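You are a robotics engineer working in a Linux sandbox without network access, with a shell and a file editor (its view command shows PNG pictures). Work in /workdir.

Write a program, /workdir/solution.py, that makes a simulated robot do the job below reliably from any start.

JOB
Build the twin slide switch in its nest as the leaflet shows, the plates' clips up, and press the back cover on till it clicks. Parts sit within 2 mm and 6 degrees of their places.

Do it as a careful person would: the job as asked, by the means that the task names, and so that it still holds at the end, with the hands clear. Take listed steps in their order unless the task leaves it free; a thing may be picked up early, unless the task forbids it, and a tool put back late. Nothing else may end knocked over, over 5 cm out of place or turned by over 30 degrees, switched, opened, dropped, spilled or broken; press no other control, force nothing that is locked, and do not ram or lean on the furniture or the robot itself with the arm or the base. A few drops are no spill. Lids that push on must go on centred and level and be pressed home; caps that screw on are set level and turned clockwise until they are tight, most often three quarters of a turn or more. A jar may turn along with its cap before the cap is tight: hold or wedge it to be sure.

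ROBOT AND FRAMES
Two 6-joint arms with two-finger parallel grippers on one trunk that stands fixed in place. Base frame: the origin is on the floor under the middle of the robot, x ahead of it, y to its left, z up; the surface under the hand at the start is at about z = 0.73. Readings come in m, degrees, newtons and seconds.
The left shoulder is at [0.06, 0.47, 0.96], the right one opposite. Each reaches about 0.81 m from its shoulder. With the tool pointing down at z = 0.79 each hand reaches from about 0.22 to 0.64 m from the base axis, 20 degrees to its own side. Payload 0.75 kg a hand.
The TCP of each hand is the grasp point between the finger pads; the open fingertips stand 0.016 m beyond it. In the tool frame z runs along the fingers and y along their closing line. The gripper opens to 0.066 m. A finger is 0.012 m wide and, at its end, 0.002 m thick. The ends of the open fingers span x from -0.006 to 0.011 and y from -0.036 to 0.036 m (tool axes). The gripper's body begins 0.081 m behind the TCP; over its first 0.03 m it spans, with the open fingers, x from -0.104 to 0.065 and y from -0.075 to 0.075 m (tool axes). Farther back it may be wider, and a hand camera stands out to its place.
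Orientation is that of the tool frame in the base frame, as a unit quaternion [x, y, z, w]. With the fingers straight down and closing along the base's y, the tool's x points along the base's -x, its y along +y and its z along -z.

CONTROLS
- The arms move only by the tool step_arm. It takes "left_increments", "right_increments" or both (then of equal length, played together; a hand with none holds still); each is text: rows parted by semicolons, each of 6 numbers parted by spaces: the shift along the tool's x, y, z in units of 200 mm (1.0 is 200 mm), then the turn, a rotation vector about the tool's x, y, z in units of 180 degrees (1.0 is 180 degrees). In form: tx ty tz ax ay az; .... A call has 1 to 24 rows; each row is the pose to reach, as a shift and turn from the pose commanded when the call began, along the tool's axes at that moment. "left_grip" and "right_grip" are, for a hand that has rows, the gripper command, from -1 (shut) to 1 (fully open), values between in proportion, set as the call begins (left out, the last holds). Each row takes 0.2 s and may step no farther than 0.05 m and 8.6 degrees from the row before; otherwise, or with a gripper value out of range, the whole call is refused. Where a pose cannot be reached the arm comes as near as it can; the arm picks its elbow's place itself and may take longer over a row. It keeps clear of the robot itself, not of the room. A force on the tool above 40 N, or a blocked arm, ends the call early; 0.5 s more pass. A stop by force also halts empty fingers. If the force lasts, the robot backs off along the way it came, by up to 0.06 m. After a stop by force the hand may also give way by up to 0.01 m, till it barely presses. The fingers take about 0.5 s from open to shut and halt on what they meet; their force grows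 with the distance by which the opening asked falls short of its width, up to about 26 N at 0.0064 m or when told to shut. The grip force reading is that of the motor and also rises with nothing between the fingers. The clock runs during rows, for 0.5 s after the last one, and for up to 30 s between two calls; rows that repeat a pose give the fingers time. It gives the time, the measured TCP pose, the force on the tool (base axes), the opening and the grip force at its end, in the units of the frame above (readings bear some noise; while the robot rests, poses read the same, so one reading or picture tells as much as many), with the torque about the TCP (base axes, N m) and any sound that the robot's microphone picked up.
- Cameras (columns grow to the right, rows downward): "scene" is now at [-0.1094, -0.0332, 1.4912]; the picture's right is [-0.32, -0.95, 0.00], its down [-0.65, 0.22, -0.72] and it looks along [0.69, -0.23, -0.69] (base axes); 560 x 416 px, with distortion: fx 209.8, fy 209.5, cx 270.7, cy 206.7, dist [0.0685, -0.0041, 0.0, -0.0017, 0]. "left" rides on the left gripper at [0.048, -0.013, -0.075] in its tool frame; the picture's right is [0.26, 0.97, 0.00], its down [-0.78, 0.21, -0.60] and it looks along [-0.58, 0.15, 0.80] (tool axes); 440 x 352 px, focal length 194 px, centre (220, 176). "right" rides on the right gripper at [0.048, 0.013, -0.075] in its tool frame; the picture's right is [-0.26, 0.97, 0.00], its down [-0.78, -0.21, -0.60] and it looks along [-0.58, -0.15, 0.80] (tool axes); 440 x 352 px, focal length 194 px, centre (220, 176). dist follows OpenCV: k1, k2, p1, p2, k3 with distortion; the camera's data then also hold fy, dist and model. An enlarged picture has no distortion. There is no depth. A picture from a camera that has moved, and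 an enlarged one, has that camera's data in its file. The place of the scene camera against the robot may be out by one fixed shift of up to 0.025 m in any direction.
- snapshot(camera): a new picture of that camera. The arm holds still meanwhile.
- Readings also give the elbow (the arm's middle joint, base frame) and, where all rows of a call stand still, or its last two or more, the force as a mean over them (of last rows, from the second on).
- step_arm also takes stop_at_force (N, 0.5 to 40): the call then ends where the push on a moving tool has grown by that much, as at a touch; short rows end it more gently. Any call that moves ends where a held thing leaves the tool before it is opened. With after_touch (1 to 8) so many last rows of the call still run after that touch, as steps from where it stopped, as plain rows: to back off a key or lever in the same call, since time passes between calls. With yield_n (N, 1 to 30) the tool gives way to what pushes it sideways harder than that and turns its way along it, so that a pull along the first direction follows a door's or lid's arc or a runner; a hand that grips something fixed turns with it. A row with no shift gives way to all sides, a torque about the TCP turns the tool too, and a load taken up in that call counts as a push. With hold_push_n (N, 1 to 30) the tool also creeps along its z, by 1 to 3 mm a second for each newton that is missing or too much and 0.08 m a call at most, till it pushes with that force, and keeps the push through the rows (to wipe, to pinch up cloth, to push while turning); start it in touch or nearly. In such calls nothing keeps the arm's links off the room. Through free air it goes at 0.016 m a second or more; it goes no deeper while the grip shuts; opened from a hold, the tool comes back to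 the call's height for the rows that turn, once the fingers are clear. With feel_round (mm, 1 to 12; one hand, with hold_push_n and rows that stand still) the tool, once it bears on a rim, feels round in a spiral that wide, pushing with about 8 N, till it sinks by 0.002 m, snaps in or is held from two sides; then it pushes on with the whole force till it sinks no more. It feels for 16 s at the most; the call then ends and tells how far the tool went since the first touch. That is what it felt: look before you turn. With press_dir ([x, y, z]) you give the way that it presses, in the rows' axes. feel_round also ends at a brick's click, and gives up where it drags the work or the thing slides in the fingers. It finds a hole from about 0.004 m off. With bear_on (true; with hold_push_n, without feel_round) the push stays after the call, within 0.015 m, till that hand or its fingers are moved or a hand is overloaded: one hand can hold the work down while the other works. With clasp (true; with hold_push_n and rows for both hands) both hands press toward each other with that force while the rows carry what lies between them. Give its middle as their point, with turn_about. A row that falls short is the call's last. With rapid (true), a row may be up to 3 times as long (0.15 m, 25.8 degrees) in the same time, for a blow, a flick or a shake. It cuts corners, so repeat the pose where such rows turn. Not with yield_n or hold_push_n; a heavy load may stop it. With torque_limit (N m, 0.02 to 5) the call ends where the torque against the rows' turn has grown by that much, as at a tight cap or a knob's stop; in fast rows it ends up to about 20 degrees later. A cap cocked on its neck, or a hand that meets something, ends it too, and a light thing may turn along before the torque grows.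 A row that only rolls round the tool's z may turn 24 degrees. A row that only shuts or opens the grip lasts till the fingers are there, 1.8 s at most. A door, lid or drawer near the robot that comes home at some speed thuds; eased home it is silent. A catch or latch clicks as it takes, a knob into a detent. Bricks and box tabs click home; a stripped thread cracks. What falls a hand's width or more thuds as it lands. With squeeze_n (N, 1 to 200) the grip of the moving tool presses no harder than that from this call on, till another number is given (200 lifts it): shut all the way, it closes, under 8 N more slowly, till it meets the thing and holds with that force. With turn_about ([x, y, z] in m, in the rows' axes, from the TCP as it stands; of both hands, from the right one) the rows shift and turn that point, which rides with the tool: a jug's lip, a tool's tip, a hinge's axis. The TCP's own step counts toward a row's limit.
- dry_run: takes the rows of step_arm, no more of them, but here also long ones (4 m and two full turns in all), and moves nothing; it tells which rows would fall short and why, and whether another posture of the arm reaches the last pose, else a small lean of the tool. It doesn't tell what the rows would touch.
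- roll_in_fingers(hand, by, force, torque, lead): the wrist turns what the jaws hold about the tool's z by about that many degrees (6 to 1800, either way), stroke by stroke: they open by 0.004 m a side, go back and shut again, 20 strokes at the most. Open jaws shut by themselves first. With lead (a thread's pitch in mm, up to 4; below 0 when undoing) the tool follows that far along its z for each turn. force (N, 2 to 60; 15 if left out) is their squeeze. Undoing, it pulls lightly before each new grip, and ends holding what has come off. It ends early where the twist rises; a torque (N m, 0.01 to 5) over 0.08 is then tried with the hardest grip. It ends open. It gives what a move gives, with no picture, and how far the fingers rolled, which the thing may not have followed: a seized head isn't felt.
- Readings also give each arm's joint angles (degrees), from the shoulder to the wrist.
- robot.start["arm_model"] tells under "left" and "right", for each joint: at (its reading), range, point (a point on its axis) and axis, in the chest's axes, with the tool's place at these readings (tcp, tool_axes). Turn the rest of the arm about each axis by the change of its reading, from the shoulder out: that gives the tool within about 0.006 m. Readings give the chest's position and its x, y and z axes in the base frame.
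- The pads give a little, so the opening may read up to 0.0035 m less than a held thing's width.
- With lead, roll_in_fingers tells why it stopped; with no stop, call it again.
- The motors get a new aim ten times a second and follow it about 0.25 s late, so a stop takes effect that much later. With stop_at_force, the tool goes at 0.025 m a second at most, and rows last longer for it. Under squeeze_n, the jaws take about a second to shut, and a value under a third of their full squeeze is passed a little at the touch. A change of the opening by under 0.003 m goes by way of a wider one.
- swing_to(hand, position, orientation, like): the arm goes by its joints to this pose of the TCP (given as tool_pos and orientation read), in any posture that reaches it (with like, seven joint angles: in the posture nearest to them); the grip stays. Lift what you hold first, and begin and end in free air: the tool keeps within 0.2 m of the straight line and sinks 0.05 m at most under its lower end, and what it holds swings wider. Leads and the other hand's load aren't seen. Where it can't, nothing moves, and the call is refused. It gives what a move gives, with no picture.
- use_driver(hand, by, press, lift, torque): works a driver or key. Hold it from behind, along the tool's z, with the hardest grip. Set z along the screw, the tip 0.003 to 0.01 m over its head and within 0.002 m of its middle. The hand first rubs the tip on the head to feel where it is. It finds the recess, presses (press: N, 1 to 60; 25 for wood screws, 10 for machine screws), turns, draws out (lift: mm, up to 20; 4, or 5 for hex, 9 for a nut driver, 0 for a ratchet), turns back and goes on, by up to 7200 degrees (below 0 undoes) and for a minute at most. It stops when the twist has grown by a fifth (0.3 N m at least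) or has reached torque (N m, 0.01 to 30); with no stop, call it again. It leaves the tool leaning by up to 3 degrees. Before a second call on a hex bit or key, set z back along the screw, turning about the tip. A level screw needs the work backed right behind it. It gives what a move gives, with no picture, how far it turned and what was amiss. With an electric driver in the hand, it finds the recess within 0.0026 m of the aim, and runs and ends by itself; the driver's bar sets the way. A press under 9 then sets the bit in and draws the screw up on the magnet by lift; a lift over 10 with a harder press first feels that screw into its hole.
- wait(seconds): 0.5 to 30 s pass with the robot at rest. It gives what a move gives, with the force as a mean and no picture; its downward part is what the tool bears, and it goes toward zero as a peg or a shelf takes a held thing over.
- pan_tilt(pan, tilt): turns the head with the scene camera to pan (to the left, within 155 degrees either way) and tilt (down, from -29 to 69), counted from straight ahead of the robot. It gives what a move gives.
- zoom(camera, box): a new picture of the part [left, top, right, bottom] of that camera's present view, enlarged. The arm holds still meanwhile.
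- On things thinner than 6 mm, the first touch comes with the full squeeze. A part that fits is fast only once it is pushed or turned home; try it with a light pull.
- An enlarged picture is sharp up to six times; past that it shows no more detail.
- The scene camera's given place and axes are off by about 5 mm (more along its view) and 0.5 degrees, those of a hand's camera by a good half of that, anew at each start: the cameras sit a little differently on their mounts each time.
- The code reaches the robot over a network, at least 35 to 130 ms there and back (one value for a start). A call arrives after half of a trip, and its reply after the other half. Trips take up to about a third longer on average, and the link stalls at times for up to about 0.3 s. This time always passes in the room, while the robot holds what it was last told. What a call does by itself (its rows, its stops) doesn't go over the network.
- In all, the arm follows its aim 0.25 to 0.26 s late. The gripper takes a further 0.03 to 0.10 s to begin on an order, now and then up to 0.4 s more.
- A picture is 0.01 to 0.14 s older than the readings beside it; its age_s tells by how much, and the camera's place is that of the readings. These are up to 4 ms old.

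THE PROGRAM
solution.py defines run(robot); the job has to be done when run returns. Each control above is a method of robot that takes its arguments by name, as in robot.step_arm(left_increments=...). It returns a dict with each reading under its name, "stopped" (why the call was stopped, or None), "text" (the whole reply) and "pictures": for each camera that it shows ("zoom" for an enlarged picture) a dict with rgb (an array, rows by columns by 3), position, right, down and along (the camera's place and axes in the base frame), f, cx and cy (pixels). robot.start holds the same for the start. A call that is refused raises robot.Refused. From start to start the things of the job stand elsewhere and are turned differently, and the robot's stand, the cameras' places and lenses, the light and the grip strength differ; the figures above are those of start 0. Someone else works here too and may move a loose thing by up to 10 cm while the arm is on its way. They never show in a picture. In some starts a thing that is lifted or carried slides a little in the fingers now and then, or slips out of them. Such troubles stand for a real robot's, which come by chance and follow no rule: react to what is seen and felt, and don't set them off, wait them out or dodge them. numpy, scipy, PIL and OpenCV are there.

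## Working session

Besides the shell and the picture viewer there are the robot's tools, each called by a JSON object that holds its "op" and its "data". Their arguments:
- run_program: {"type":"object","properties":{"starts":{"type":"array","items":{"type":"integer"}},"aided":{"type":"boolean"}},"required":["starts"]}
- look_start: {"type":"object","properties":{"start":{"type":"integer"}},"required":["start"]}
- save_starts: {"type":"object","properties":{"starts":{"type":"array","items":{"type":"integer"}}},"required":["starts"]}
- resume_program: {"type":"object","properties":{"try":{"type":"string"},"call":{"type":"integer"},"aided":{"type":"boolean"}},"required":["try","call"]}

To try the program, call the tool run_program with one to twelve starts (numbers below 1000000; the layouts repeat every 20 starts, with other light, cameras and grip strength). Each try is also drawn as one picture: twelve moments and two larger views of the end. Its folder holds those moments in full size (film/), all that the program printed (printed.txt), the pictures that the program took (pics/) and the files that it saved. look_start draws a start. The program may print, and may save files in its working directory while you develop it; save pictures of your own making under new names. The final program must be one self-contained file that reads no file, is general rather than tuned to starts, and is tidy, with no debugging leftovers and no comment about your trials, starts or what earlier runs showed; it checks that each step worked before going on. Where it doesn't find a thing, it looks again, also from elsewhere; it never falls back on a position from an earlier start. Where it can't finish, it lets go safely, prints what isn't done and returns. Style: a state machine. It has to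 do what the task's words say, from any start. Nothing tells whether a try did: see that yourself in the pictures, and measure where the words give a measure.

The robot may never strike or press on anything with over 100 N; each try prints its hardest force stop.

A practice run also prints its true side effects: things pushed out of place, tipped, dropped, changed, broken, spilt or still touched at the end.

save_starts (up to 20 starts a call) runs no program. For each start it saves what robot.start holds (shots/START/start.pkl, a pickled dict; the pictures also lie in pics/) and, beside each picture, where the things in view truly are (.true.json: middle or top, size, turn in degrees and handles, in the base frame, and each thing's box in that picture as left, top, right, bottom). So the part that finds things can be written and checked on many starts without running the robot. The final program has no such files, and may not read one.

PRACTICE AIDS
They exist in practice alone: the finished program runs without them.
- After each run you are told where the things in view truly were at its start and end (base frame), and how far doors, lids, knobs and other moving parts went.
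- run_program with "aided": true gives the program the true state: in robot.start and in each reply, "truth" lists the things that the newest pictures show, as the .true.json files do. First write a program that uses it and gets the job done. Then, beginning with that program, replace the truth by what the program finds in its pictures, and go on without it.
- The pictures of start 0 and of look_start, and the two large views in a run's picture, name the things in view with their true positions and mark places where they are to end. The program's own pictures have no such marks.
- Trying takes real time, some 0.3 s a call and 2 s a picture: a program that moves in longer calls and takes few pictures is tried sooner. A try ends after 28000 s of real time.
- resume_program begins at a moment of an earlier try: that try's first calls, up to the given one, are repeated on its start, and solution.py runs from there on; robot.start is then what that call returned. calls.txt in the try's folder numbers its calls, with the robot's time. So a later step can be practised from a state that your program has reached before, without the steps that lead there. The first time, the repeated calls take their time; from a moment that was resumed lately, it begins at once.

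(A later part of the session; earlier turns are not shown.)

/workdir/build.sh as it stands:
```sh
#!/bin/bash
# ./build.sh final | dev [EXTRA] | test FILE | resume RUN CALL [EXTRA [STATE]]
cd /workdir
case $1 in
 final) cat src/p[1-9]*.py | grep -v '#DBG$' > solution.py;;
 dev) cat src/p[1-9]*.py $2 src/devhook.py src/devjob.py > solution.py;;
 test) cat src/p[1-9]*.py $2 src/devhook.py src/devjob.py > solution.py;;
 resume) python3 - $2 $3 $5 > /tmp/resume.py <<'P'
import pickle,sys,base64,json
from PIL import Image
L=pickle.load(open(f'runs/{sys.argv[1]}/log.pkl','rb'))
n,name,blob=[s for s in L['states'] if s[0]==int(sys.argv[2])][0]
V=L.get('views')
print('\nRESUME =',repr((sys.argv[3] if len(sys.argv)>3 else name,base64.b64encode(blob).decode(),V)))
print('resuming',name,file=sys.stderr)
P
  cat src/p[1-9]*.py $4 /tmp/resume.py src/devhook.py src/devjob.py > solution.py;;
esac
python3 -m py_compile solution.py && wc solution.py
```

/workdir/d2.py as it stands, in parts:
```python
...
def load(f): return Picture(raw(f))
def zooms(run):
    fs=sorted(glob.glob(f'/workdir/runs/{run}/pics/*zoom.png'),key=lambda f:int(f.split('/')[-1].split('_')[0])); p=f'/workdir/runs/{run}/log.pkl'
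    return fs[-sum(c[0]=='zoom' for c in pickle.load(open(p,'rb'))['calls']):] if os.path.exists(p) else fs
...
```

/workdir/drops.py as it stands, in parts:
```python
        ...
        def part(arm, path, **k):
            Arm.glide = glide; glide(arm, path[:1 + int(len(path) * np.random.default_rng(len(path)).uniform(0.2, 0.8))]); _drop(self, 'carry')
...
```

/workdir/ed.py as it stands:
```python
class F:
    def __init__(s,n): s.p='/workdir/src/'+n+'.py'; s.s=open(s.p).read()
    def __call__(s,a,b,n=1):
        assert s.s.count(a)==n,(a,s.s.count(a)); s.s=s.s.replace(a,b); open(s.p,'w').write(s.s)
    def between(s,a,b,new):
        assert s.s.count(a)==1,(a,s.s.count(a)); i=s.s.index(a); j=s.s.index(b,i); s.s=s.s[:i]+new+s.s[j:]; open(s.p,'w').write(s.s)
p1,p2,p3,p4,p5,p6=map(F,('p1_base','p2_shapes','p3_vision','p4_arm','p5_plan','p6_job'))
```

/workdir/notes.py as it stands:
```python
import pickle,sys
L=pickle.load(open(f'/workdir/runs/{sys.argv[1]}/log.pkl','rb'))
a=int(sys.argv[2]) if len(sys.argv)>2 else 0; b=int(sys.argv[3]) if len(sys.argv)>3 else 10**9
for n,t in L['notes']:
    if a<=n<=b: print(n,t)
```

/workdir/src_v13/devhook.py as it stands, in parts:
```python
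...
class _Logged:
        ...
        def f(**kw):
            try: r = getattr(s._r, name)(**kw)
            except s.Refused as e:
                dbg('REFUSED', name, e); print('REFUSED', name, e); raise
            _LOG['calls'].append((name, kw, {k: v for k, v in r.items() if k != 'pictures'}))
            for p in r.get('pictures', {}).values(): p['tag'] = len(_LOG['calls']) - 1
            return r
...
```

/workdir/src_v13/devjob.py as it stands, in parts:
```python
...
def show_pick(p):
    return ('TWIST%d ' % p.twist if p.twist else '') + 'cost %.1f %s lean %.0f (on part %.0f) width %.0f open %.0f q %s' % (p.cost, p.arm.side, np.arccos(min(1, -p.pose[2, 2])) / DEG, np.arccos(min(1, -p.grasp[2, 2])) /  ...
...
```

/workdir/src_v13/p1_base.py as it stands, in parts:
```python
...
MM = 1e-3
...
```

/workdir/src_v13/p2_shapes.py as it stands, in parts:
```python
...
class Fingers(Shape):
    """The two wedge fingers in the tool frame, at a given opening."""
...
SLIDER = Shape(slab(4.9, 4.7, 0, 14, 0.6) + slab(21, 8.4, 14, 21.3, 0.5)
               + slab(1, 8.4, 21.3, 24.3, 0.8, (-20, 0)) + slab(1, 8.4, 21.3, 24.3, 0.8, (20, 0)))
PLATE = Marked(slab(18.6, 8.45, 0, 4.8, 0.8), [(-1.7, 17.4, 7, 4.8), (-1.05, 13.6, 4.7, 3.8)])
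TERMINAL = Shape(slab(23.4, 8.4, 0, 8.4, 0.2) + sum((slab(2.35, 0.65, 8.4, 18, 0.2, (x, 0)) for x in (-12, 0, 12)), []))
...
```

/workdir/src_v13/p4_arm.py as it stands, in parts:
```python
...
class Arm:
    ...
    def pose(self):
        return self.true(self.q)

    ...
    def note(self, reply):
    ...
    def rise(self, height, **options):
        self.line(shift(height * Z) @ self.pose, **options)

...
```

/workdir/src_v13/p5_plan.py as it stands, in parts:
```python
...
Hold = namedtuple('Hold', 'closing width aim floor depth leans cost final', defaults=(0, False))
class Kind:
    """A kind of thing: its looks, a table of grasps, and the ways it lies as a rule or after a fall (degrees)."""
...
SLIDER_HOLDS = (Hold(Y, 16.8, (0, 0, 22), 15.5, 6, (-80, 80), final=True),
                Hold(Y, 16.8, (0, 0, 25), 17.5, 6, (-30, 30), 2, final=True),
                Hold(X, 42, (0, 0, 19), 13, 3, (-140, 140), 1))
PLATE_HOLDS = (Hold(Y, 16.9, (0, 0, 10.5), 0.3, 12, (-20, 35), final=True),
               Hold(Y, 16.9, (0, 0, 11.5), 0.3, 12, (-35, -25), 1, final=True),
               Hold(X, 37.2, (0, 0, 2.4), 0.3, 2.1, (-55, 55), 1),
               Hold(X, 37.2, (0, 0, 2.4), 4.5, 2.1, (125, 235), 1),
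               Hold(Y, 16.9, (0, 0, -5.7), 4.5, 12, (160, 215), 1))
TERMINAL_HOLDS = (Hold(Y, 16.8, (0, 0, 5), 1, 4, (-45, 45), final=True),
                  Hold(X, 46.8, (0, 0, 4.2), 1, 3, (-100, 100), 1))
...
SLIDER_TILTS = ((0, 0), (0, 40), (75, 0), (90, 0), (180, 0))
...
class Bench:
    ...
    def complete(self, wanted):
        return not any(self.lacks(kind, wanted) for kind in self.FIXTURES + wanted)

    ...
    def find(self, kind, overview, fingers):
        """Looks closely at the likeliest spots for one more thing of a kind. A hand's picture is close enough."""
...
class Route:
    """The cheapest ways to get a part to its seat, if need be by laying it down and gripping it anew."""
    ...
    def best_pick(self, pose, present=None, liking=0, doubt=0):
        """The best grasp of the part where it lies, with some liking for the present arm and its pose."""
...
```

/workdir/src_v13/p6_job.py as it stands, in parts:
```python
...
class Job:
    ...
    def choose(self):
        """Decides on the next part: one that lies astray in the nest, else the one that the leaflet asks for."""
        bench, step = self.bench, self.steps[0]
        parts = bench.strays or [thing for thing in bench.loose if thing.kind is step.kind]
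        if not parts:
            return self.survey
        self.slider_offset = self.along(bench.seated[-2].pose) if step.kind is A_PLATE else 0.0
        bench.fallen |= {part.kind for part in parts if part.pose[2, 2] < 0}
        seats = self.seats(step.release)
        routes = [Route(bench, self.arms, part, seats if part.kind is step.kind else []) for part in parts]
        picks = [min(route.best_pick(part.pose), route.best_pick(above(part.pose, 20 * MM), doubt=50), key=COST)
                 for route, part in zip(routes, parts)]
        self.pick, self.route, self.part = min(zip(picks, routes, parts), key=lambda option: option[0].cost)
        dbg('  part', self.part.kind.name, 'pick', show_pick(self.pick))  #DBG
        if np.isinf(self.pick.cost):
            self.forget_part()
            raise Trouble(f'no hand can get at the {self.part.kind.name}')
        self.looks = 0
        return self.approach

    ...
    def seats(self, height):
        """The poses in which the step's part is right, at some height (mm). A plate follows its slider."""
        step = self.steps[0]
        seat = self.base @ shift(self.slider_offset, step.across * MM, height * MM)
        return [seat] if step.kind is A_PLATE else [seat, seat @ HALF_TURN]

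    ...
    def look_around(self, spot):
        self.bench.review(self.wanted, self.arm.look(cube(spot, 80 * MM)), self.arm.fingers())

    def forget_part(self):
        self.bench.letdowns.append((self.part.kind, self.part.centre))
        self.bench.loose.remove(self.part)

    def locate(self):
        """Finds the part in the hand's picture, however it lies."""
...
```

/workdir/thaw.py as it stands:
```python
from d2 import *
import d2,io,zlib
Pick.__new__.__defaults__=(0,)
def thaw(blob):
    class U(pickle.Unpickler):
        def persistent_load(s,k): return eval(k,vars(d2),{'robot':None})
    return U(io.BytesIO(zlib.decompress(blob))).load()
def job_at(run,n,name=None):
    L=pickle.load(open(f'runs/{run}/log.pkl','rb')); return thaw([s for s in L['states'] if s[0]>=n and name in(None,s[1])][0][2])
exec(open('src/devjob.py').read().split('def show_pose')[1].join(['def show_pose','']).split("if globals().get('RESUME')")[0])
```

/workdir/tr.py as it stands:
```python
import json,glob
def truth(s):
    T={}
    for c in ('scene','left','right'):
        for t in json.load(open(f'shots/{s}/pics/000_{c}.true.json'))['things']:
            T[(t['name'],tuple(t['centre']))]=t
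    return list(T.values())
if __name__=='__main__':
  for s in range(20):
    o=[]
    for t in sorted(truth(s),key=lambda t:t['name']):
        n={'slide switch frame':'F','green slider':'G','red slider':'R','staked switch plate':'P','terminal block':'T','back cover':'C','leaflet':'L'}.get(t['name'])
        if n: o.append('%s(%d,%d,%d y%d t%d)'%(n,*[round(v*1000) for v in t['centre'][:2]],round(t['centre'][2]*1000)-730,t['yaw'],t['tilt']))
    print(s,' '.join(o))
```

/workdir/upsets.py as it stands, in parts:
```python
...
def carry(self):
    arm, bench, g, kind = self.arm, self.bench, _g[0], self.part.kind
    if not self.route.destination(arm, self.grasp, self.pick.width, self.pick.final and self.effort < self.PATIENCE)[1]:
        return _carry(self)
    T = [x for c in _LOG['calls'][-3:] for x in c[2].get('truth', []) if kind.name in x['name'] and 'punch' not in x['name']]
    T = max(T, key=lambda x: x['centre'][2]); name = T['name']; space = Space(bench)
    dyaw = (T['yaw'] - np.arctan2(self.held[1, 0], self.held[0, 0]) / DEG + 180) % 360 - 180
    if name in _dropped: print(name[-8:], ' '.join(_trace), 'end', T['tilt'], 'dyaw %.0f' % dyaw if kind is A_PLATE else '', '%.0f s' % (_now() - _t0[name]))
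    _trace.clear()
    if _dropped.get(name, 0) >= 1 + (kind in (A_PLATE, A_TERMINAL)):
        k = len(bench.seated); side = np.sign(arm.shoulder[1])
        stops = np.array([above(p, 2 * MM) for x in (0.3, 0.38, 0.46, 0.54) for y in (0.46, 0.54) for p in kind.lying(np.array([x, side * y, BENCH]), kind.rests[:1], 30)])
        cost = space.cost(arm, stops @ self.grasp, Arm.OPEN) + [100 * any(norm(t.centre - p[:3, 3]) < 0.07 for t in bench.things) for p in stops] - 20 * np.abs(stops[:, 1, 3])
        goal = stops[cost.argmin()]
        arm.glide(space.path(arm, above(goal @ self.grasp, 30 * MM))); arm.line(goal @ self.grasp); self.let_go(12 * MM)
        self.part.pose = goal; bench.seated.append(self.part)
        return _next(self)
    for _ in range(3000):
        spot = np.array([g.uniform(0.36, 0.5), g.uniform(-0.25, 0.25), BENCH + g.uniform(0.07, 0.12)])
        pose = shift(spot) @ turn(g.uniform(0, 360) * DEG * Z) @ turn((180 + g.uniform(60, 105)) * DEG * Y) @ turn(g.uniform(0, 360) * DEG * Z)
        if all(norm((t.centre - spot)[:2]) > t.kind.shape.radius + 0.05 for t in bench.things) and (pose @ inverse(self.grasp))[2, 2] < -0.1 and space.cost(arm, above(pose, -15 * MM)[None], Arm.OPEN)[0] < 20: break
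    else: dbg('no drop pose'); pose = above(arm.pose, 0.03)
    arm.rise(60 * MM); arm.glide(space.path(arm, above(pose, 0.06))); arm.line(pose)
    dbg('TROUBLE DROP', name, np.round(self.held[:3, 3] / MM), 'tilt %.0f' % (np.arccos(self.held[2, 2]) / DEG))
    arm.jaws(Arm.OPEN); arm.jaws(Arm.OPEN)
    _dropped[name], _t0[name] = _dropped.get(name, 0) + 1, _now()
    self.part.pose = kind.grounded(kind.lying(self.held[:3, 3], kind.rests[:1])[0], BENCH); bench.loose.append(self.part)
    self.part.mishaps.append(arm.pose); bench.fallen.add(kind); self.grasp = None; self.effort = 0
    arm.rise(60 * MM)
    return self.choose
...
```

```bash
cd /workdir; cp -r src src_v13; for r in 041_start109114 041_start109308; do python3 notes.py $r | grep -v "near \|learn\|bias\|sink miss\|swing end" | awk '/DROP staked/{c++} c>=2' | awk '/GAVE UP/{exit} 1' | cut -c1-170 | grep "DROP\|found\|review [a-z]\|TROUBLE\|part \|located\|candidate swi.*q 0.[4-9]" | tail -32; echo; done
```

```text
537     candidate switch plate [ 536. -516.  732.] q 0.43 seen 0.54
540   review bac[ 364 -222  743] | dropped bac[480 -99 749]
550   found nes[507  25 740] rac[510 -99 737] hol[513 258 738] fra[300 540 742] red[380 540 744] swi[460 540 734] bac[ 367 -230  743] ter[419  61 739] ter[ 607 -229  739]
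560     candidate switch plate [470.   8. 732.] q 0.65 seen 0.41
560   review swi[470   8 732] | dropped
560   part switch plate pick cost 81.9 left lean 45 (on part 135) width 37 open 49 q [-63.  56.  69.  58.  49.  79.]
566   located q 0.33 [473.6  -5.1 751.2] yaw -90 tilt 0 options -0.15/0.00 -0.08/0.00 -0.27/0.00 -0.20/0.00 -0.08/0.12 0.03/0.30 0.01/0.21 -0.14/0.06 -0.01/0.26 -0.01/0.1
569     candidate switch plate [547. -75. 738.] q 0.42 seen 0.85
569   review ter[419  59 739] ter[ 555 -104  745] swi[547 -75 738] | dropped ter[419  61 739] ter[ 607 -229  739]
569   part switch plate pick cost 34.4 right lean 40 (on part 140) width 37 open 49 q [26. 57. 67. 54. 47. 86.]
575   located q 0.30 [556.8 -86.5 738.2] yaw -90 tilt 0 options 0.02/0.29 0.09/0.29 0.02/0.29 -0.20/0.00 0.10/0.30 -0.00/0.27 0.30/0.30 0.20/0.20 -0.04/0.23 -0.02/0.18
578     candidate switch plate [568. -93. 744.] q 0.46 seen 1.00
578     candidate switch plate [464.  -4. 738.] q 0.61 seen 0.35
578     candidate switch plate [464.  18. 738.] q 0.56 seen 0.35
578     candidate switch plate [463.  45. 732.] q 0.55 seen 0.36
578   review ter[415  61 739] swi[568 -93 744] | dropped ter[419  59 739]
578   part switch plate pick cost 76.1 right lean 35 (on part 125) width 37 open 49 q [  44.   50.   74.  -38.   37. -104.]
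583   located q 0.40 [ 566.9 -109.   744.5] yaw 90 tilt 86 options 0.33/0.40 0.12/0.32 0.03/0.30 0.03/0.23 0.31/0.31 0.20/0.27 0.23/0.23 0.03/0.23 -0.08/0.19 0.03/0.23
586     candidate switch plate [464.  18. 738.] q 0.56 seen 0.38
586   review ter[ 601 -225  739] | dropped ter[ 555 -104  745]
596   found nes[507  25 739] rac[510 -99 737] hol[513 258 738] fra[300 540 742] red[380 540 744] swi[460 540 734] bac[ 367 -230  743] ter[419  61 739] ter[ 607 -229  739]
606     candidate switch plate [471.   9. 732.] q 0.65 seen 0.39
609     candidate switch plate [404. 189. 732.] q 0.50 seen 1.00
609     candidate switch plate [404. 189. 732.] q 0.49 seen 1.00
609     candidate switch plate [509.  73. 732.] q 0.41 seen 0.38
609     candidate switch plate [509.  73. 732.] q 0.42 seen 0.38
609     candidate switch plate [561.  73. 732.] q 0.51 seen 0.41
609   review ter[422  62 739] | dropped ter[419  61 739]
612     candidate switch plate [ 348. -204.  738.] q 0.53 seen 0.69
612   review bac[481 -99 749] | dropped bac[ 367 -230  743]
627     candidate switch plate [ 531. -517.  738.] q 0.44 seen 0.51
630   review bac[ 365 -223  743] | dropped bac[481 -99 749]

474   located q 0.68 [464.1  81.3 748.2] yaw -90 tilt 0 options 0.44/0.51 -0.09/0.00 -0.27/0.00 -0.20/0.00 -0.20/0.00 -0.27/0.00 0.18/0.38 -0.20/0.00 -0.13/0.14 0.17/0.37
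474   pick cost 15.0 left lean 0 (on part 0) width 37 open 49 q [-45.  54.  62.   2.  65. 135.]
481   located q 0.66 [464.1  81.5 748.2] yaw -90 tilt 0 options 0.40/0.58 -0.08/0.00 -0.27/0.00 -0.20/0.00 -0.20/0.00 -0.27/0.00 0.12/0.32 -0.20/0.00 -0.00/0.27 0.13/0.33
481   pick cost 14.9 left lean 0 (on part 0) width 37 open 49 q [-45.  54.  62.   2.  65. 134.]
488   located q 0.65 [464.3  81.4 748.2] yaw -90 tilt 0 options 0.44/0.66 -0.06/0.02 -0.27/0.00 -0.20/0.00 -0.20/0.00 -0.27/0.00 0.14/0.34 -0.20/0.00 -0.11/0.16 0.18/0.38
488   pick cost 15.3 left lean 0 (on part 0) width 37 open 49 q [-45.  54.  62.   2.  65. 135.]
495   located q 0.53 [474.5  71.4 748.2] yaw -180 tilt 0 options 0.19/0.36 -0.07/0.00 -0.27/0.00 -0.20/0.00 -0.20/0.00 -0.27/0.00 0.13/0.33 -0.20/0.00 -0.03/0.24 0.12/0.3
495   pick cost 11.4 left lean 0 (on part 0) width 17 open 29 q [-45.  57.  55.   2.  68. 135.]
502   located q 0.68 [464.1  81.5 748.2] yaw -90 tilt 0 options 0.44/0.52 -0.08/0.00 -0.27/0.00 -0.20/0.00 -0.20/0.00 -0.27/0.00 0.17/0.37 -0.20/0.00 -0.15/0.12 0.15/0.35
502   pick cost 16.6 left lean 0 (on part 0) width 37 open 49 q [-45.  54.  62.   2.  65. 134.]
509   located q 0.66 [464.3  81.5 748.2] yaw -90 tilt 0 options 0.20/0.40 -0.07/0.00 -0.27/0.00 -0.20/0.00 -0.17/0.03 -0.27/0.00 0.17/0.37 -0.17/0.03 0.01/0.28 0.17/0.37 
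509   pick cost 16.6 left lean 0 (on part 0) width 37 open 49 q [-45.  54.  62.   2.  65. 135.]
516   located q 0.64 [464.3  81.5 748.2] yaw -90 tilt 0 options 0.10/0.27 -0.07/0.00 -0.27/0.00 -0.20/0.00 -0.20/0.00 -0.27/0.00 0.12/0.32 -0.20/0.00 -0.01/0.26 0.17/0.37
516   pick cost 15.3 left lean 0 (on part 0) width 37 open 49 q [-45.  54.  62.   2.  65. 135.]
523   located q 0.66 [464.2  81.4 748.2] yaw -90 tilt 0 options 0.38/0.59 -0.08/0.00 -0.27/0.00 -0.20/0.00 -0.19/0.01 -0.27/0.00 0.12/0.32 -0.20/0.00 -0.01/0.26 0.14/0.34
523   pick cost 16.7 left lean 0 (on part 0) width 37 open 49 q [-45.  54.  61.   2.  65. 135.]
530   located q 0.66 [464.2  81.4 748.2] yaw -90 tilt 0 options 0.36/0.58 0.01/0.08 -0.27/0.00 -0.20/0.00 -0.20/0.00 -0.27/0.00 0.17/0.37 -0.20/0.00 -0.01/0.26 0.13/0.33 
530   pick cost 16.8 left lean 0 (on part 0) width 37 open 49 q [-45.  54.  62.   2.  65. 135.]
537   located q 0.65 [464.3  81.3 748.2] yaw -90 tilt 0 options 0.31/0.45 -0.07/0.00 -0.27/0.00 -0.20/0.00 -0.20/0.00 -0.27/0.00 0.17/0.37 -0.20/0.00 -0.00/0.27 0.16/0.36
537   pick cost 15.4 left lean 0 (on part 0) width 37 open 49 q [-45.  54.  61.   2.  65. 135.]
544   located q 0.66 [464.2  81.4 748.2] yaw -90 tilt 0 options 0.38/0.59 -0.06/0.02 -0.27/0.00 -0.20/0.00 -0.20/0.00 -0.27/0.00 0.13/0.33 -0.20/0.00 0.01/0.28 0.13/0.33 
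544   pick cost 18.6 left lean 0 (on part 0) width 37 open 49 q [-45.  54.  62.   2.  65. 135.]
551   located q 0.54 [474.4  71.1 748.2] yaw -180 tilt 0 options 0.49/0.68 -0.06/0.01 -0.27/0.00 -0.20/0.00 -0.20/0.00 -0.27/0.00 0.13/0.33 -0.20/0.00 -0.09/0.18 0.13/0.3
551   pick cost 15.3 left lean 0 (on part 0) width 17 open 29 q [-45.  57.  55.   2.  68. 135.]
558   located q 0.67 [464.2  81.3 748.2] yaw -90 tilt 0 options 0.41/0.50 -0.08/0.00 -0.27/0.00 -0.20/0.00 -0.20/0.00 -0.27/0.00 0.17/0.37 -0.20/0.00 -0.13/0.14 0.17/0.37
558   pick cost 16.8 left lean 0 (on part 0) width 37 open 49 q [-45.  54.  61.   2.  65. 135.]
565   located q 0.67 [464.3  81.4 748.2] yaw -90 tilt 0 options 0.31/0.46 -0.05/0.02 -0.27/0.00 -0.20/0.00 -0.19/0.01 -0.27/0.00 0.13/0.33 -0.20/0.00 -0.10/0.17 0.17/0.37
565   pick cost 19.7 left lean 0 (on part 0) width 37 open 49 q [-45.  54.  61.   2.  65. 135.]
572   located q 0.66 [464.2  81.5 748.2] yaw -90 tilt 0 options 0.39/0.58 -0.07/0.00 -0.27/0.00 -0.20/0.00 -0.20/0.00 -0.27/0.00 0.13/0.33 -0.20/0.00 -0.08/0.19 0.14/0.34
572   pick cost 17.1 left lean 0 (on part 0) width 37 open 49 q [-45.  54.  62.   2.  65. 134.]
579   located q 0.66 [464.4  81.3 748.2] yaw -90 tilt 0 options 0.48/0.65 -0.07/0.00 -0.27/0.00 -0.20/0.00 -0.20/0.00 -0.27/0.00 0.16/0.36 -0.20/0.00 -0.01/0.26 0.14/0.34
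579   pick cost 17.2 left lean 0 (on part 0) width 37 open 49 q [-45.  54.  61.   2.  65. 135.]
```

```bash
cd /workdir && for r in 041_start109114 041_start109308; do python3 notes.py $r | grep -v "near \|learn\|bias\|sink miss\|swing end" | awk '/DROP staked/{c++} c>=2' | awk '/GAVE UP/{exit} 1' | cut -c1-150 | grep "DROP\|found\|review [a-z]\|TROUBLE\|part \|located\|low look\|TILT\|candidate switch plate .\(3[56789]\|40\)" | head -44; echo; done
```

```text
249 TROUBLE DROP staked switch plate [ 512. -248.  838.] tilt 99
252   part switch plate pick cost 7.0 right lean 0 (on part 0) width 17 open 29 q [25. 45. 83.  3. 51. 27.]
256   located q 0.08 [ 513.6 -269.8  738.5] yaw -103 tilt 90 options -0.07/0.00 0.01/0.01 -0.01/0.06 0.08/0.08 -0.04/0.03
259   review ter[ 600 -223  739] swi[ 509 -300  738] | dropped ter[ 607 -229  739]
269   found nes[507  25 740] rac[510 -99 737] hol[513 258 738] fra[300 540 742] red[380 540 744] bac[ 367 -230  743] ter[419  61 739] ter[ 607 -229  7
282     candidate switch plate [402. 184. 737.] q 0.45 seen 1.00
282     candidate switch plate [403. 188. 732.] q 0.45 seen 1.00
282     candidate switch plate [402. 184. 737.] q 0.45 seen 1.00
282     candidate switch plate [403. 188. 732.] q 0.45 seen 1.00
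282   review ter[421  62 739] | dropped ter[419  61 739]
300   review swi[ 507 -300  738] | dropped swi[ 514 -307  738]
303   part switch plate pick cost 22.5 right lean 35 (on part 55) width 37 open 49 q [  14.   65.   47.   15.  101. -159.]
307   located q 0.87 [ 507.7 -298.7  738.8] yaw -94 tilt 90 options 0.81/0.88 0.46/0.46 0.26/0.33 0.87/0.87
307   TILT true/seen 90/90
307   pick cost 19.2 right lean 50 (on part 40) width 37 open 49 q [  32.   37.  125. -127.   37.  164.]
312   located q 0.67 [ 508.2 -301.5  738.4] yaw -94 tilt 90 options 0.60/0.67 0.26/0.26 0.38/0.45 0.67/0.67
312   TILT true/seen 90/90
312   pick cost 17.7 right lean 50 (on part 40) width 37 open 49 q [  31.   37.  125. -127.   36.  164.]
315   low look q 0.81 [ 0.81  0.4   0.27 -0.06 -0.01 -0.08]
334   part switch plate pick cost 3.0 left lean 20 (on part 20) width 17 open 29 q [-54.  56.  63. -22.  66. -73.]
340   located q 0.86 [333.    2.8 732.6] yaw -149 tilt 0 options 0.80/0.87 0.86/0.86 0.67/0.74 0.86/0.86
340   TILT true/seen 0/0
340   pick cost 3.0 left lean 20 (on part 20) width 17 open 29 q [-54.  56.  64. -22.  66. -74.]
343   low look q 0.84 [ 0.04 -0.04  0.36  0.08  0.01 -0.11]
365   found nes[507  25 740] rac[510 -99 737] hol[513 258 738] fra[300 540 742] red[380 540 744] swi[460 540 734] bac[ 367 -230  743] ter[419  61 739]
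378     candidate switch plate [405. 191. 732.] q 0.46 seen 1.00
378     candidate switch plate [401. 187. 732.] q 0.49 seen 1.00
378   review ter[420  62 739] | dropped ter[419  61 739]
409   found nes[507  25 740] rac[510 -99 737] hol[513 258 738] fra[300 540 742] red[380 540 744] swi[460 540 734] bac[ 367 -230  743] ter[419  61 739]
409   part switch plate pick cost 15.4 left lean 40 (on part 50) width 37 open 49 q [-51.  65.  51.  16. 102.  22.]
413   located q 0.29 [379.6 178.7 738.4] yaw 175 tilt 90 options 0.16/0.23 0.22/0.22 0.26/0.33 0.29/0.29
416     candidate switch plate [380. 178. 738.] q 0.49 seen 1.00
416   review ter[421  61 739] | dropped ter[419  61 739]
426   found nes[507  25 740] rac[510 -99 737] hol[513 258 738] fra[300 540 742] red[380 540 744] swi[460 540 734] bac[ 367 -230  743] ter[419  61 739]
439     candidate switch plate [401. 185. 737.] q 0.46 seen 1.00
439   review ter[420  62 739] | dropped ter[419  61 739]
442   review bac[479 -99 749] swi[ 347 -201  738] | dropped bac[ 367 -230  743]
442   part switch plate pick cost 15.0 right lean 40 (on part 50) width 37 open 49 q [26. 45. 94. 35. 72. 34.]
445   located q 0.24 [ 343.3 -198.9  738.5] yaw 67 tilt 90 options 0.17/0.24 0.12/0.12 0.08/0.15 0.12/0.12
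448   review bac[ 365 -223  743] | dropped bac[479 -99 749]
458   found nes[507  25 740] rac[510 -99 737] hol[513 258 738] fra[300 540 742] red[380 540 744] swi[460 540 734] bac[ 367 -230  743] ter[419  61 739]
471     candidate switch plate [400. 186. 732.] q 0.50 seen 1.00
471     candidate switch plate [400. 186. 732.] q 0.50 seen 1.00
471   review ter[420  62 739] | dropped ter[419  61 739]

175 TROUBLE DROP staked switch plate [475. 238. 825.] tilt 96
178   part switch plate pick cost 0.1 left lean 5 (on part 5) width 17 open 29 q [-31.  39.  96.   6.  41. 146.]
183   located q 0.32 [457.8 255.5 738.5] yaw 108 tilt 90 options -0.06/0.01 0.09/0.09 0.11/0.18 0.32/0.32 -0.09/0.18
186     candidate switch plate [357. 164. 732.] q 0.50 seen 1.00
186     candidate switch plate [357. 164. 732.] q 0.50 seen 1.00
186   review swi[453 272 738] | dropped
186   part switch plate pick cost 14.7 left lean 40 (on part 50) width 37 open 49 q [-16.  59.  64. -19.  92. -29.]
190   located q 0.93 [453.4 270.5 738.2] yaw 107 tilt 97 options 0.86/0.93 0.17/0.17 0.18/0.25 0.62/0.62
190   TILT true/seen 90/97
190   pick cost 16.4 left lean 42 (on part 55) width 37 open 49 q [-16.  61.  60. -20.  96. -29.]
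193   low look q 0.95 [-0.64 -0.22  0.82 -1.61  5.    0.05]
200   located q 0.87 [452.9 270.8 739. ] yaw 107 tilt 103 options 0.80/0.87 0.17/0.17 0.23/0.30 0.55/0.55 0.10/0.28
200   TILT true/seen 90/103
200   pick cost 28.5 left lean 48 (on part 55) width 37 open 49 q [-16.  65.  55. -22. 103. 150.]
204   located q 0.69 [453.2 271.4 739.5] yaw -73 tilt 90 options 0.56/0.63 0.31/0.31 0.37/0.44 0.69/0.69 0.38/0.45
204   TILT true/seen 90/90
204   pick cost 27.7 left lean 40 (on part 50) width 37 open 49 q [-44.  34. 122.  88.  34.  40.]
207   located q 0.78 [453.8 270.5 738.8] yaw 107 tilt 90 options 0.73/0.80 0.15/0.15 0.15/0.22 0.78/0.78 0.20/0.27
207   TILT true/seen 90/90
207   pick cost 26.1 left lean 40 (on part 130) width 37 open 49 q [-44.  34. 122.  88.  34.  40.]
210   low look q 0.89 [ 0.1  -0.18  0.26 -0.1   0.28  0.11]
231   part switch plate pick cost 14.3 right lean 50 (on part 40) width 37 open 49 q [  51.   44.  105.  107.   31. -138.]
237   located q 0.79 [330.1   5.6 739.6] yaw 179 tilt 87 options 0.72/0.79 0.31/0.31 0.48/0.55 0.69/0.69 0.49/0.56
237   TILT true/seen 90/87
237   pick cost 14.7 left lean 42 (on part 45) width 37 open 49 q [-50.  41. 106. -91.  25. -55.]
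243   located q 0.62 [332.8  -3.5 738.6] yaw 180 tilt 90 options 0.46/0.53 0.28/0.28 0.32/0.39 0.62/0.62 0.06/0.33
243   TILT true/seen 90/90
243   pick cost 14.7 left lean 40 (on part 50) width 37 open 49 q [-51.  41. 103. -81.  24. -66.]
246   low look q 0.89 [-0.07  0.22  0.25  0.24  0.   -0.1 ]
265   part switch plate pick cost 0.1 left lean 5 (on part 5) width 17 open 29 q [-62.  50.  74.   5.  52. 145.]
268   located q 0.93 [330.8  -1.3 731.8] yaw 151 tilt 0 options 0.70/0.77 0.92/0.92 0.61/0.68 0.93/0.93 0.63/0.90
268   TILT true/seen 0/0
268   pick cost 1.5 left lean 0 (on part 0) width 17 open 29 q [-61.  52.  69.   2.  59. 148.]
271   low look q 0.88 [-0.82  0.   -0.18 -0.05 -0.13  0.01]
283   part switch plate pick cost 32.4 left lean 40 (on part 140) width 37 open 49 q [ -34.   32.  132. -137.   26.  -18.]
287   located q 0.19 [371.5 166.4 732.4] yaw 83 tilt 0 options 0.01/0.08 0.19/0.19 0.10/0.17 0.18/0.18
290     candidate switch plate [366. 176. 738.] q 0.32 seen 1.00
290   review ter[405 101 739] | dropped ter[408 101 739]
300   found nes[498 113 739] rac[503 -14 737] hol[504 345 738] fra[380 540 742] red[460 540 744] swi[540 540 734] bac[ 512 -149  743] ter[582 158 739]
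304   review ter[581 155 739] | dropped ter[582 158 739]
307     candidate switch plate [386. 179. 732.] q 0.62 seen 1.00
307   review ter[408 101 739] | dropped ter[403 103 739]
313   review bac[ 512 -146  743] | dropped bac[ 512 -149  743]
323   review bac[ 512 -145  743] | dropped bac[ 512 -146  743]
```

```bash
cd /workdir && export OMP_NUM_THREADS=1 OPENBLAS_NUM_THREADS=1; RAW=1 python3 multi.py 041_109114@378 041_109114@413 041_109114@416 041_109114@609 041_109308@186 041_109308@287 041_109308@307 041_109308@474; python3 - <<'E'
import pickle
for r,ns in(('041_start109114',(378,413)),('041_start109308',(186,287,307))):
    L=pickle.load(open(f'/workdir/runs/{r}/log.pkl','rb'))
    for n in ns: print(r,n,[(x['centre'],x['tilt'],x['yaw']) for x in L['calls'][n][2].get('truth',[]) if 'switch plate' in x['name']])
E
```

```text
041_start109114 378 [([0.37, 0.165, 0.748], 90, 83.0), ([0.442, 0.533, 0.732], 0, 60.0)]
041_start109114 413 [([0.37, 0.165, 0.748], 90, 83.0), ([0.442, 0.533, 0.732], 0, 60.0)]
041_start109308 186 [([0.364, 0.182, 0.748], 90, 37.0), ([0.444, 0.279, 0.738], 90, 107.0)]
041_start109308 287 [([0.364, 0.182, 0.748], 90, 37.0), ([0.527, 0.549, 0.732], 0, 1.0)]
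041_start109308 307 [([0.364, 0.182, 0.748], 90, 37.0), ([0.527, 0.549, 0.732], 0, 1.0)]
```

View /tmp/m.png

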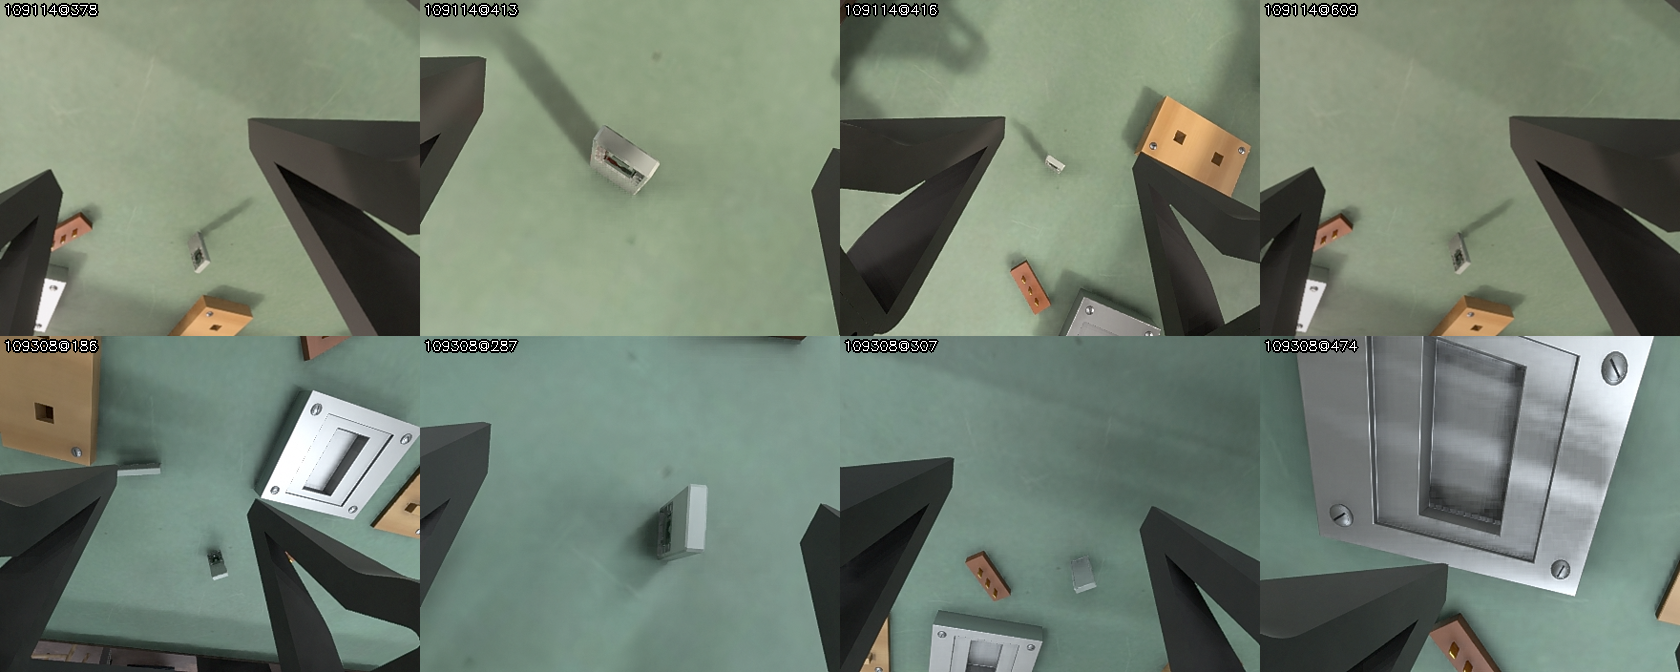

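```bash
cd /workdir && python3 - <<'E'
import pickle,glob,re
for r in sorted(glob.glob('runs/03[3-9]_*')+glob.glob('runs/04*')):
    L=pickle.load(open(r+'/log.pkl','rb')); N=L['notes']; out=[]
    for k,(n,t) in enumerate(N):
        if t.startswith('  part'): part=t[7:12]
        if t.startswith('  low look'):
            q=float(t.split()[3])
            if q<0.45: out.append('%d:%s%.2f'%(n,part,q))
    if out: print(r[5:],len(out),*out[:8])
E
```

```text
033_start34002 1 77:red s0.00
035_start56710 1 370:back 0.13
035_start60118 1 110:green0.15
036_start64204 1 250:termi0.00
037_start74207 1 135:green0.00
037_start78615 1 208:switc0.00
037_start80818 1 76:red s0.02
041_start109308 41 449:switc0.41 456:switc0.42 463:switc0.41 477:switc0.43 484:switc0.41 491:switc0.42 498:switc0.44 505:switc0.42
```

```bash
cd /workdir && cat > a_.py <<'E'
from ed import *
p5("""               Hold(X, 37.2, (0, 0, 2.4), 0.3, 2.1, (-55, 55), 1),
""","""               *(Hold(Y, 16.9, (0, 0, 2.4), 0.3, 2.1, leans, 3) for leans in ((-55, -40), (40, 55))),
               Hold(X, 37.2, (0, 0, 2.4), 0.3, 2.1, (-55, 55), 1),
""")
p5("""SLIDER_TILTS = ((0, 0), (0, 40), (75, 0), (90, 0), (180, 0))
""","""SLIDER_TILTS = ((0, 0), (0, 40), (75, 0), (90, 0), (180, 0))
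""")
p5("""RED_SLIDER = Kind('red slider', SLIDER, 'red', SLIDER_HOLDS, SLIDER_TILTS)
GREEN_SLIDER = Kind('green slider', SLIDER, 'green', SLIDER_HOLDS, SLIDER_TILTS)
A_PLATE = Kind('switch plate', PLATE, 'pale', PLATE_HOLDS, ((0, 0), (40, 0), (-40, 0)), ((90, 0), (180, 0)))
A_TERMINAL = Kind('terminal block', TERMINAL, 'brown', TERMINAL_HOLDS, ((0, 0), (90, 0)), ((129, 0),))
""","""RED_SLIDER = Kind('red slider', SLIDER, 'red', SLIDER_HOLDS, SLIDER_TILTS, ((0, 90),))
GREEN_SLIDER = Kind('green slider', SLIDER, 'green', SLIDER_HOLDS, SLIDER_TILTS, ((0, 90),))
A_PLATE = Kind('switch plate', PLATE, 'pale', PLATE_HOLDS, ((0, 0), (40, 0), (-40, 0)),
               ((90, 0), (0, 90), (0, -90), (180, 0)))
A_TERMINAL = Kind('terminal block', TERMINAL, 'brown', TERMINAL_HOLDS, ((0, 0), (90, 0)), ((129, 0), (0, 90)))
""")
p6("""        if not self.locate():
            self.forget_part()
            arm.rise(40 * MM)
            self.look_around(self.part.centre)
            return self.choose if self.bench.complete(self.wanted) else self.survey
        self.looks += 1
""","""        if not self.locate():
            return self.look_again
        self.looks += 1
""")
p6("""    def grip(self):
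        \"\"\"Comes close""","""    def look_again(self):
        \"\"\"Strikes a part that isn't there off the map, and looks for it from higher up.\"\"\"
        self.forget_part()
        self.arm.rise(40 * MM)
        self.look_around(self.part.centre)
        return self.choose if self.bench.complete(self.wanted) else self.survey

    def grip(self):
        \"\"\"Comes close""")
p6("""            arm.rise(self.HOVER - 20 * MM)
            return self.approach
""","""            arm.rise(self.HOVER - 20 * MM)
            return self.approach if self.looks < 4 else self.look_again
""")
E
python3 a_.py; export OMP_NUM_THREADS=1 OPENBLAS_NUM_THREADS=1; cat > b_.py <<'E'
from thaw import *
import d2
notes=[]; d2.dbg=lambda *a: notes.append(' '.join(map(str,a)))
d2.show_pose=show_pose; d2.show_pick=show_pick
for run,tag in(('041_start109114',413),('041_start109308',287)):
    L=pickle.load(open(f'runs/{run}/log.pkl','rb')); C=L['calls']; Zs=dict(zip([n for n,c in enumerate(C) if c[0]=='zoom'],zooms(run)))
    J=thaw([s for s in L['states'] if s[0]<tag and s[1]=='approach'][-1][2])
    arm=J.arm=J.pick.arm; arm.note(C[tag-1][2])
    def look(points):
        p=load(Zs[tag]); p.pose=arm.pose@arm.camera; return p
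    arm.look=look; t=time.time(); J.locate(); print(notes[-1],time.time()-t)
    t=time.time(); R=Route(J.bench,J.arms,J.part,J.seats(27.6)); print(show_pick(R.best_pick(J.part.pose)),time.time()-t)
for run,tag in(('041_start109114',378),('041_start109114',416),('041_start109308',186),('041_start109308',307)):
    L=pickle.load(open(f'runs/{run}/log.pkl','rb')); C=L['calls']; Zs=dict(zip([n for n,c in enumerate(C) if c[0]=='zoom'],zooms(run)))
    J=thaw([s for s in L['states'] if s[0]<tag][-1][2]); f=[f for f in L['fits'] if f['tag']==tag][0]
    p=load(Zs[tag]); p.pose=f['cam']; fing=[(Fingers(n[1]),T) for n,T in f['others'] if isinstance(n,tuple)]
    J.bench.letdowns=[]; J.bench.loose=[t for t in J.bench.loose if t.kind is not A_PLATE]; notes.clear(); J.bench.find(A_PLATE,p,fing); print(tag,notes[:4])
E
python3 b_.py
```

```text
  located q 0.90 [388.3 172.6 749. ] yaw 174 tilt 90 options 0.16/0.23 0.22/0.22 0.26/0.33 0.90/0.90 1.3381736278533936
cost 15.1 left lean 45 (on part 45) width 17 open 29 q [-57.  61.  59.  27.  98.  32.] 0.587815523147583
  located q 0.40 [372.7 172.1 748.5] yaw -60 tilt 90 options 0.01/0.08 0.19/0.19 0.10/0.17 0.40/0.40 1.4337561130523682
cost 32.6 left lean 40 (on part 140) width 37 open 49 q [ -34.   32.  132. -137.   26.  -18.] 0.5544986724853516
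378 ['    candidate switch plate [388. 173. 749.] q 0.71 seen 1.00', '    candidate switch plate [401. 187. 732.] q 0.49 seen 1.00', '    candidate switch plate [506.  73. 732.] q 0.42 seen 0.38', '    candidate switch plate [506.  73. 732.] q 0.42 seen 0.38']
416 ['    candidate switch plate [389. 173. 749.] q 0.92 seen 1.00']
186 ['    candidate switch plate [453. 272. 738.] q 0.67 seen 0.79', '    candidate switch plate [357. 164. 732.] q 0.50 seen 1.00', '    candidate switch plate [458. 329. 749.] q 0.28 seen 0.95', '    candidate switch plate [540. 141. 738.] q 0.65 seen 0.45']
307 ['    candidate switch plate [375. 173. 749.] q 0.78 seen 1.00', '    candidate switch plate [488.  62. 738.] q 0.63 seen 0.40', '    candidate switch plate [499.  66. 732.] q 0.59 seen 0.36', '    candidate switch plate [536.  13. 738.] q 0.33 seen 0.59']
```

```bash
cd /workdir && sed -e 's/@ turn(g.uniform(0, 360) \* DEG \* Z)$/@ turn(g.choice((0, 180)) * DEG * Z)/' -e 's/_KINDS = .*/_KINDS = (RED_SLIDER, GREEN_SLIDER, A_PLATE, A_TERMINAL)/' -e 's/\[2, 2\] < -0.1 and/[2, 2] < 0.2 and/' upsets.py > upsets2.py; diff upsets.py upsets2.py | cut -c1-200; ./build.sh dev upsets2.py
```

```text
48,49c48,49
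<         pose = shift(spot) @ turn(g.uniform(0, 360) * DEG * Z) @ turn((180 + g.uniform(60, 105)) * DEG * Y) @ turn(g.uniform(0, 360) * DEG * Z)
<         if all(norm((t.centre - spot)[:2]) > t.kind.shape.radius + 0.05 for t in bench.things) and (pose @ inverse(self.grasp))[2, 2] < -0.1 and space.cost(arm, above(pose, -15 * MM)[None], Arm.OPEN
---
>         pose = shift(spot) @ turn(g.uniform(0, 360) * DEG * Z) @ turn((180 + g.uniform(60, 105)) * DEG * Y) @ turn(g.choice((0, 180)) * DEG * Z)
>         if all(norm((t.centre - spot)[:2]) > t.kind.shape.radius + 0.05 for t in bench.things) and (pose @ inverse(self.grasp))[2, 2] < 0.2 and space.cost(arm, above(pose, -15 * MM)[None], Arm.OPEN)
59c59
< _KINDS = (THE_FRAME, RED_SLIDER, A_PLATE, A_TERMINAL, THE_COVER)
---
> _KINDS = (RED_SLIDER, GREEN_SLIDER, A_PLATE, A_TERMINAL)
  2030  13857 110616 solution.py
```

{"op": "run_program", "data": {"starts": [110010,110114,110203,110308], "aided": true}}

```text
start 110010: the program ran to its end; ended at 2127 s after 905 calls; force stops 1, the hardest at 40 N; side effects: sl block0 is still touched; picture: runs/042_start110010/film.png
truly, at the start (base frame, m): slide switch frame middle [0.356, 0.07, 0.74], turned 65.0 degrees; green slider middle [0.395, 0.251, 0.742], turned -99.0 degrees; red slider middle [0.465, 0.116, 0.742], turned -77.0 degrees; staked switch plate middle [0.471, -0.105, 0.746], turned -90.0 degrees; terminal block middle [0.619, -0.131, 0.739], turned 12.0 degrees; staked switch plate middle [0.519, -0.105, 0.746], turned -90.0 degrees; terminal block middle [0.341, -0.098, 0.739], turned -150.0 degrees; back cover middle [0.56, -0.28, 0.742], turned -71.0 degrees; nest insert middle [0.465, -0.395, 0.737], turned -94.0 degrees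; guide pillar middle [0.65, -0.34, 0.78], turned -90.0 degrees; guide pillar middle [0.65, -0.38, 0.78], turned -90.0 degrees; staking punch middle [0.65, -0.42, 0.758], turned -90.0 degrees; leaflet middle [0.775, -0.053, 0.863], turned -95.0 degrees
truly, at the end (base frame, m): 
d slider 40/40 end 40  65 s
n slider 40/40 40/41 end 40  41 s
ch plate 0/0 end 1 dyaw -0 27 s
the left arm was held up
ch plate 180/180 90/93 180/180 90/94 0/0 end 1 dyaw -0 490 s
the switch plate is nowhere to be seen
the switch plate is nowhere to be seen
GAVE UP switch plate 180/180 90/93 90/103
Not done: seating the switch plate, seating the terminal block, seating the terminal block, pressing the cover home.
al block 0/0 0/2 end 1  29 s
Traceback (most recent call last):
  File "solution.py", line 1988, in run
    try: _run(_Logged(robot))
         ~~~~^^^^^^^^^^^^^^^^
  File "solution.py", line 1863, in run
    job.run(job.prepare)
    ~~~~~~~^^^^^^^^^^^^^
  File "solution.py", line 1305, in run
    state = state()
  File "solution.py", line 1897, in carry
    T = max(T, key=lambda x: x['centre'][2]); name = T['name']; space = Space(bench)
ValueError: max() iterable argument is empty

start 110114: the program ran to its end; ended at 1276 s after 624 calls; force stops 0; side effects: none; picture: runs/042_start110114/film.png
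truly, at the start (base frame, m): slide switch frame middle [0.571, 0.126, 0.74], turned 164.0 degrees; green slider middle [0.548, 0.382, 0.742], turned 85.0 degrees; red slider middle [0.354, 0.179, 0.742], turned 119.0 degrees; staked switch plate middle [0.471, -0.105, 0.746], turned -90.0 degrees; terminal block middle [0.585, -0.23, 0.739], turned 151.0 degrees; staked switch plate middle [0.519, -0.105, 0.746], turned -90.0 degrees; terminal block middle [0.402, 0.054, 0.739], turned -35.0 degrees; back cover middle [0.351, -0.231, 0.742], turned -23.0 degrees
truly, at the end (base frame, m): slide switch frame middle [0.571, 0.126, 0.74], turned 164.0 degrees; green slider middle [0.372, 0.538, 0.742], turned 0.0 degrees; red slider middle [0.291, 0.538, 0.742], turned -2.0 degrees; staked switch plate middle [0.532, 0.538, 0.732], turned 30.0 degrees; terminal block middle [0.299, -0.543, 0.739], turned 0.0 degrees; staked switch plate middle [0.451, 0.538, 0.732], turned 28.0 degrees; terminal block middle [0.29, 0.458, 0.739], turned 120.0 degrees; back cover middle [0.35, -0.231, 0.742], turned -23.0 degrees; die spring middle [0.46, -0.695, 0.752], turned -90.0 degrees; nest insert middle [0.462, -0.393, 0.737], turned -88.0 degrees; die spring middle [0.46, -0.76, 0.752], turned -90.0 degrees
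d slider 90/88 74/75 0/0 end 0  148 s
n slider 180/180 90/90 0/0 end 0  163 s
ch plate 0/0 end 0 dyaw -0 28 s
ch plate 180/137 180/180 90/90 0/0 end 1 dyaw 0 173 s
ch plate 180/180 90/90 0/0 end 0 dyaw -1 401 s
al block 0/0 end 1  54 s
al block 0/0 end 0  42 s
al block 90/90 0/0 end 0  130 s

start 110203: the program ran to its end; ended at 978 s after 457 calls; force stops 0; side effects: none; picture: runs/042_start110203/film.png
truly, at the start (base frame, m): slide switch frame middle [0.59, 0.296, 0.74], turned -119.0 degrees; green slider middle [0.505, 0.08, 0.742], turned -33.0 degrees; red slider middle [0.588, 0.145, 0.742], turned 111.0 degrees; staked switch plate middle [0.47, -0.148, 0.746], turned -83.0 degrees; terminal block middle [0.504, -0.312, 0.739], turned -156.0 degrees; staked switch plate middle [0.519, -0.162, 0.746], turned -88.0 degrees; terminal block middle [0.402, -0.091, 0.739], turned -66.0 degrees; back cover middle [0.304, -0.165, 0.742], turned 137.0 degrees
truly, at the end (base frame, m): slide switch frame middle [0.59, 0.296, 0.74], turned -119.0 degrees; green slider middle [0.369, -0.55, 0.737], turned -164.0 degrees; red slider middle [0.29, -0.543, 0.742], turned -91.0 degrees; staked switch plate middle [0.45, -0.529, 0.732], turned -2.0 degrees; terminal block middle [0.398, -0.512, 0.739], turned 19.0 degrees; staked switch plate middle [0.532, -0.522, 0.732], turned 1.0 degrees; terminal block middle [0.284, 0.548, 0.739], turned -180.0 degrees; back cover middle [0.304, -0.165, 0.742], turned 137.0 degrees; nest insert middle [0.465, -0.445, 0.737], turned -94.0 degrees
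d slider 90/90 0/0 end 0  110 s
n slider 180/180 90/90 0/3 end 0  158 s
ch plate 0/0 end 0 dyaw -1 32 s
ch plate 0/0 end 0 dyaw -1 99 s
ch plate 90/90 0/0 end 0 dyaw -0 202 s
al block 0/0 end 0  24 s
al block 90/91 90/90 end 90  56 s
al block 0/0 end 1  114 s

start 110308: the program ran to its end; ended at 1129 s after 536 calls; force stops 0; side effects: none; picture: runs/042_start110308/film.png
truly, at the start (base frame, m): slide switch frame middle [0.323, -0.017, 0.74], turned 106.0 degrees; green slider middle [0.611, 0.421, 0.742], turned 148.0 degrees; red slider middle [0.476, 0.267, 0.742], turned -11.0 degrees; staked switch plate middle [0.471, -0.005, 0.746], turned -90.0 degrees; terminal block middle [0.395, 0.11, 0.739], turned -141.0 degrees; staked switch plate middle [0.515, -0.004, 0.746], turned -79.0 degrees; terminal block middle [0.57, 0.165, 0.739], turned 132.0 degrees; back cover middle [0.502, -0.136, 0.742], turned 128.0 degrees; nest insert middle [0.465, -0.295, 0.737], turned -94.0 degrees; guide pillar middle [0.65, -0.24, 0.78], turned -90.0 degrees; guide pillar middle [0.65, -0.28, 0.78], turned -90.0 degrees
truly, at the end (base frame, m): slide switch frame middle [0.323, -0.017, 0.74], turned 106.0 degrees; green slider middle [0.378, 0.528, 0.742], turned 0.0 degrees; red slider middle [0.3, 0.529, 0.742], turned -1.0 degrees; staked switch plate middle [0.46, 0.532, 0.732], turned 60.0 degrees; terminal block middle [0.379, 0.451, 0.739], turned 0.0 degrees; staked switch plate middle [0.54, 0.531, 0.732], turned 0.0 degrees; terminal block middle [0.459, 0.452, 0.739], turned 179.0 degrees; back cover middle [0.502, -0.136, 0.742], turned 128.0 degrees; die spring middle [0.46, -0.595, 0.752], turned -90.0 degrees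; die spring middle [0.46, -0.66, 0.752], turned -90.0 degrees; leaflet middle [0.755, 0.146, 0.863], turned -78.0 degrees; punch plate middle [0.56, -0.635, 0.743], turned -87.0 degrees; nest insert middle [0.465, -0.295, 0.737], turned -94.0 degrees
d slider 40/40 0/0 end 0  111 s
n slider 40/40 end 40  36 s
ch plate 0/0 end 2 dyaw -0 33 s
ch plate 0/0 end 0 dyaw 0 109 s
ch plate 180/180 90/90 90/93 90/104 90/90 0/0 end 0 dyaw -0 343 s
al block 0/0 end 0  42 s
al block 90/90 0/0 end 0  104 s
al block 90/90 0/0 end 1  179 s
the left arm was held up
al block 0/0 end 0  209 s
```

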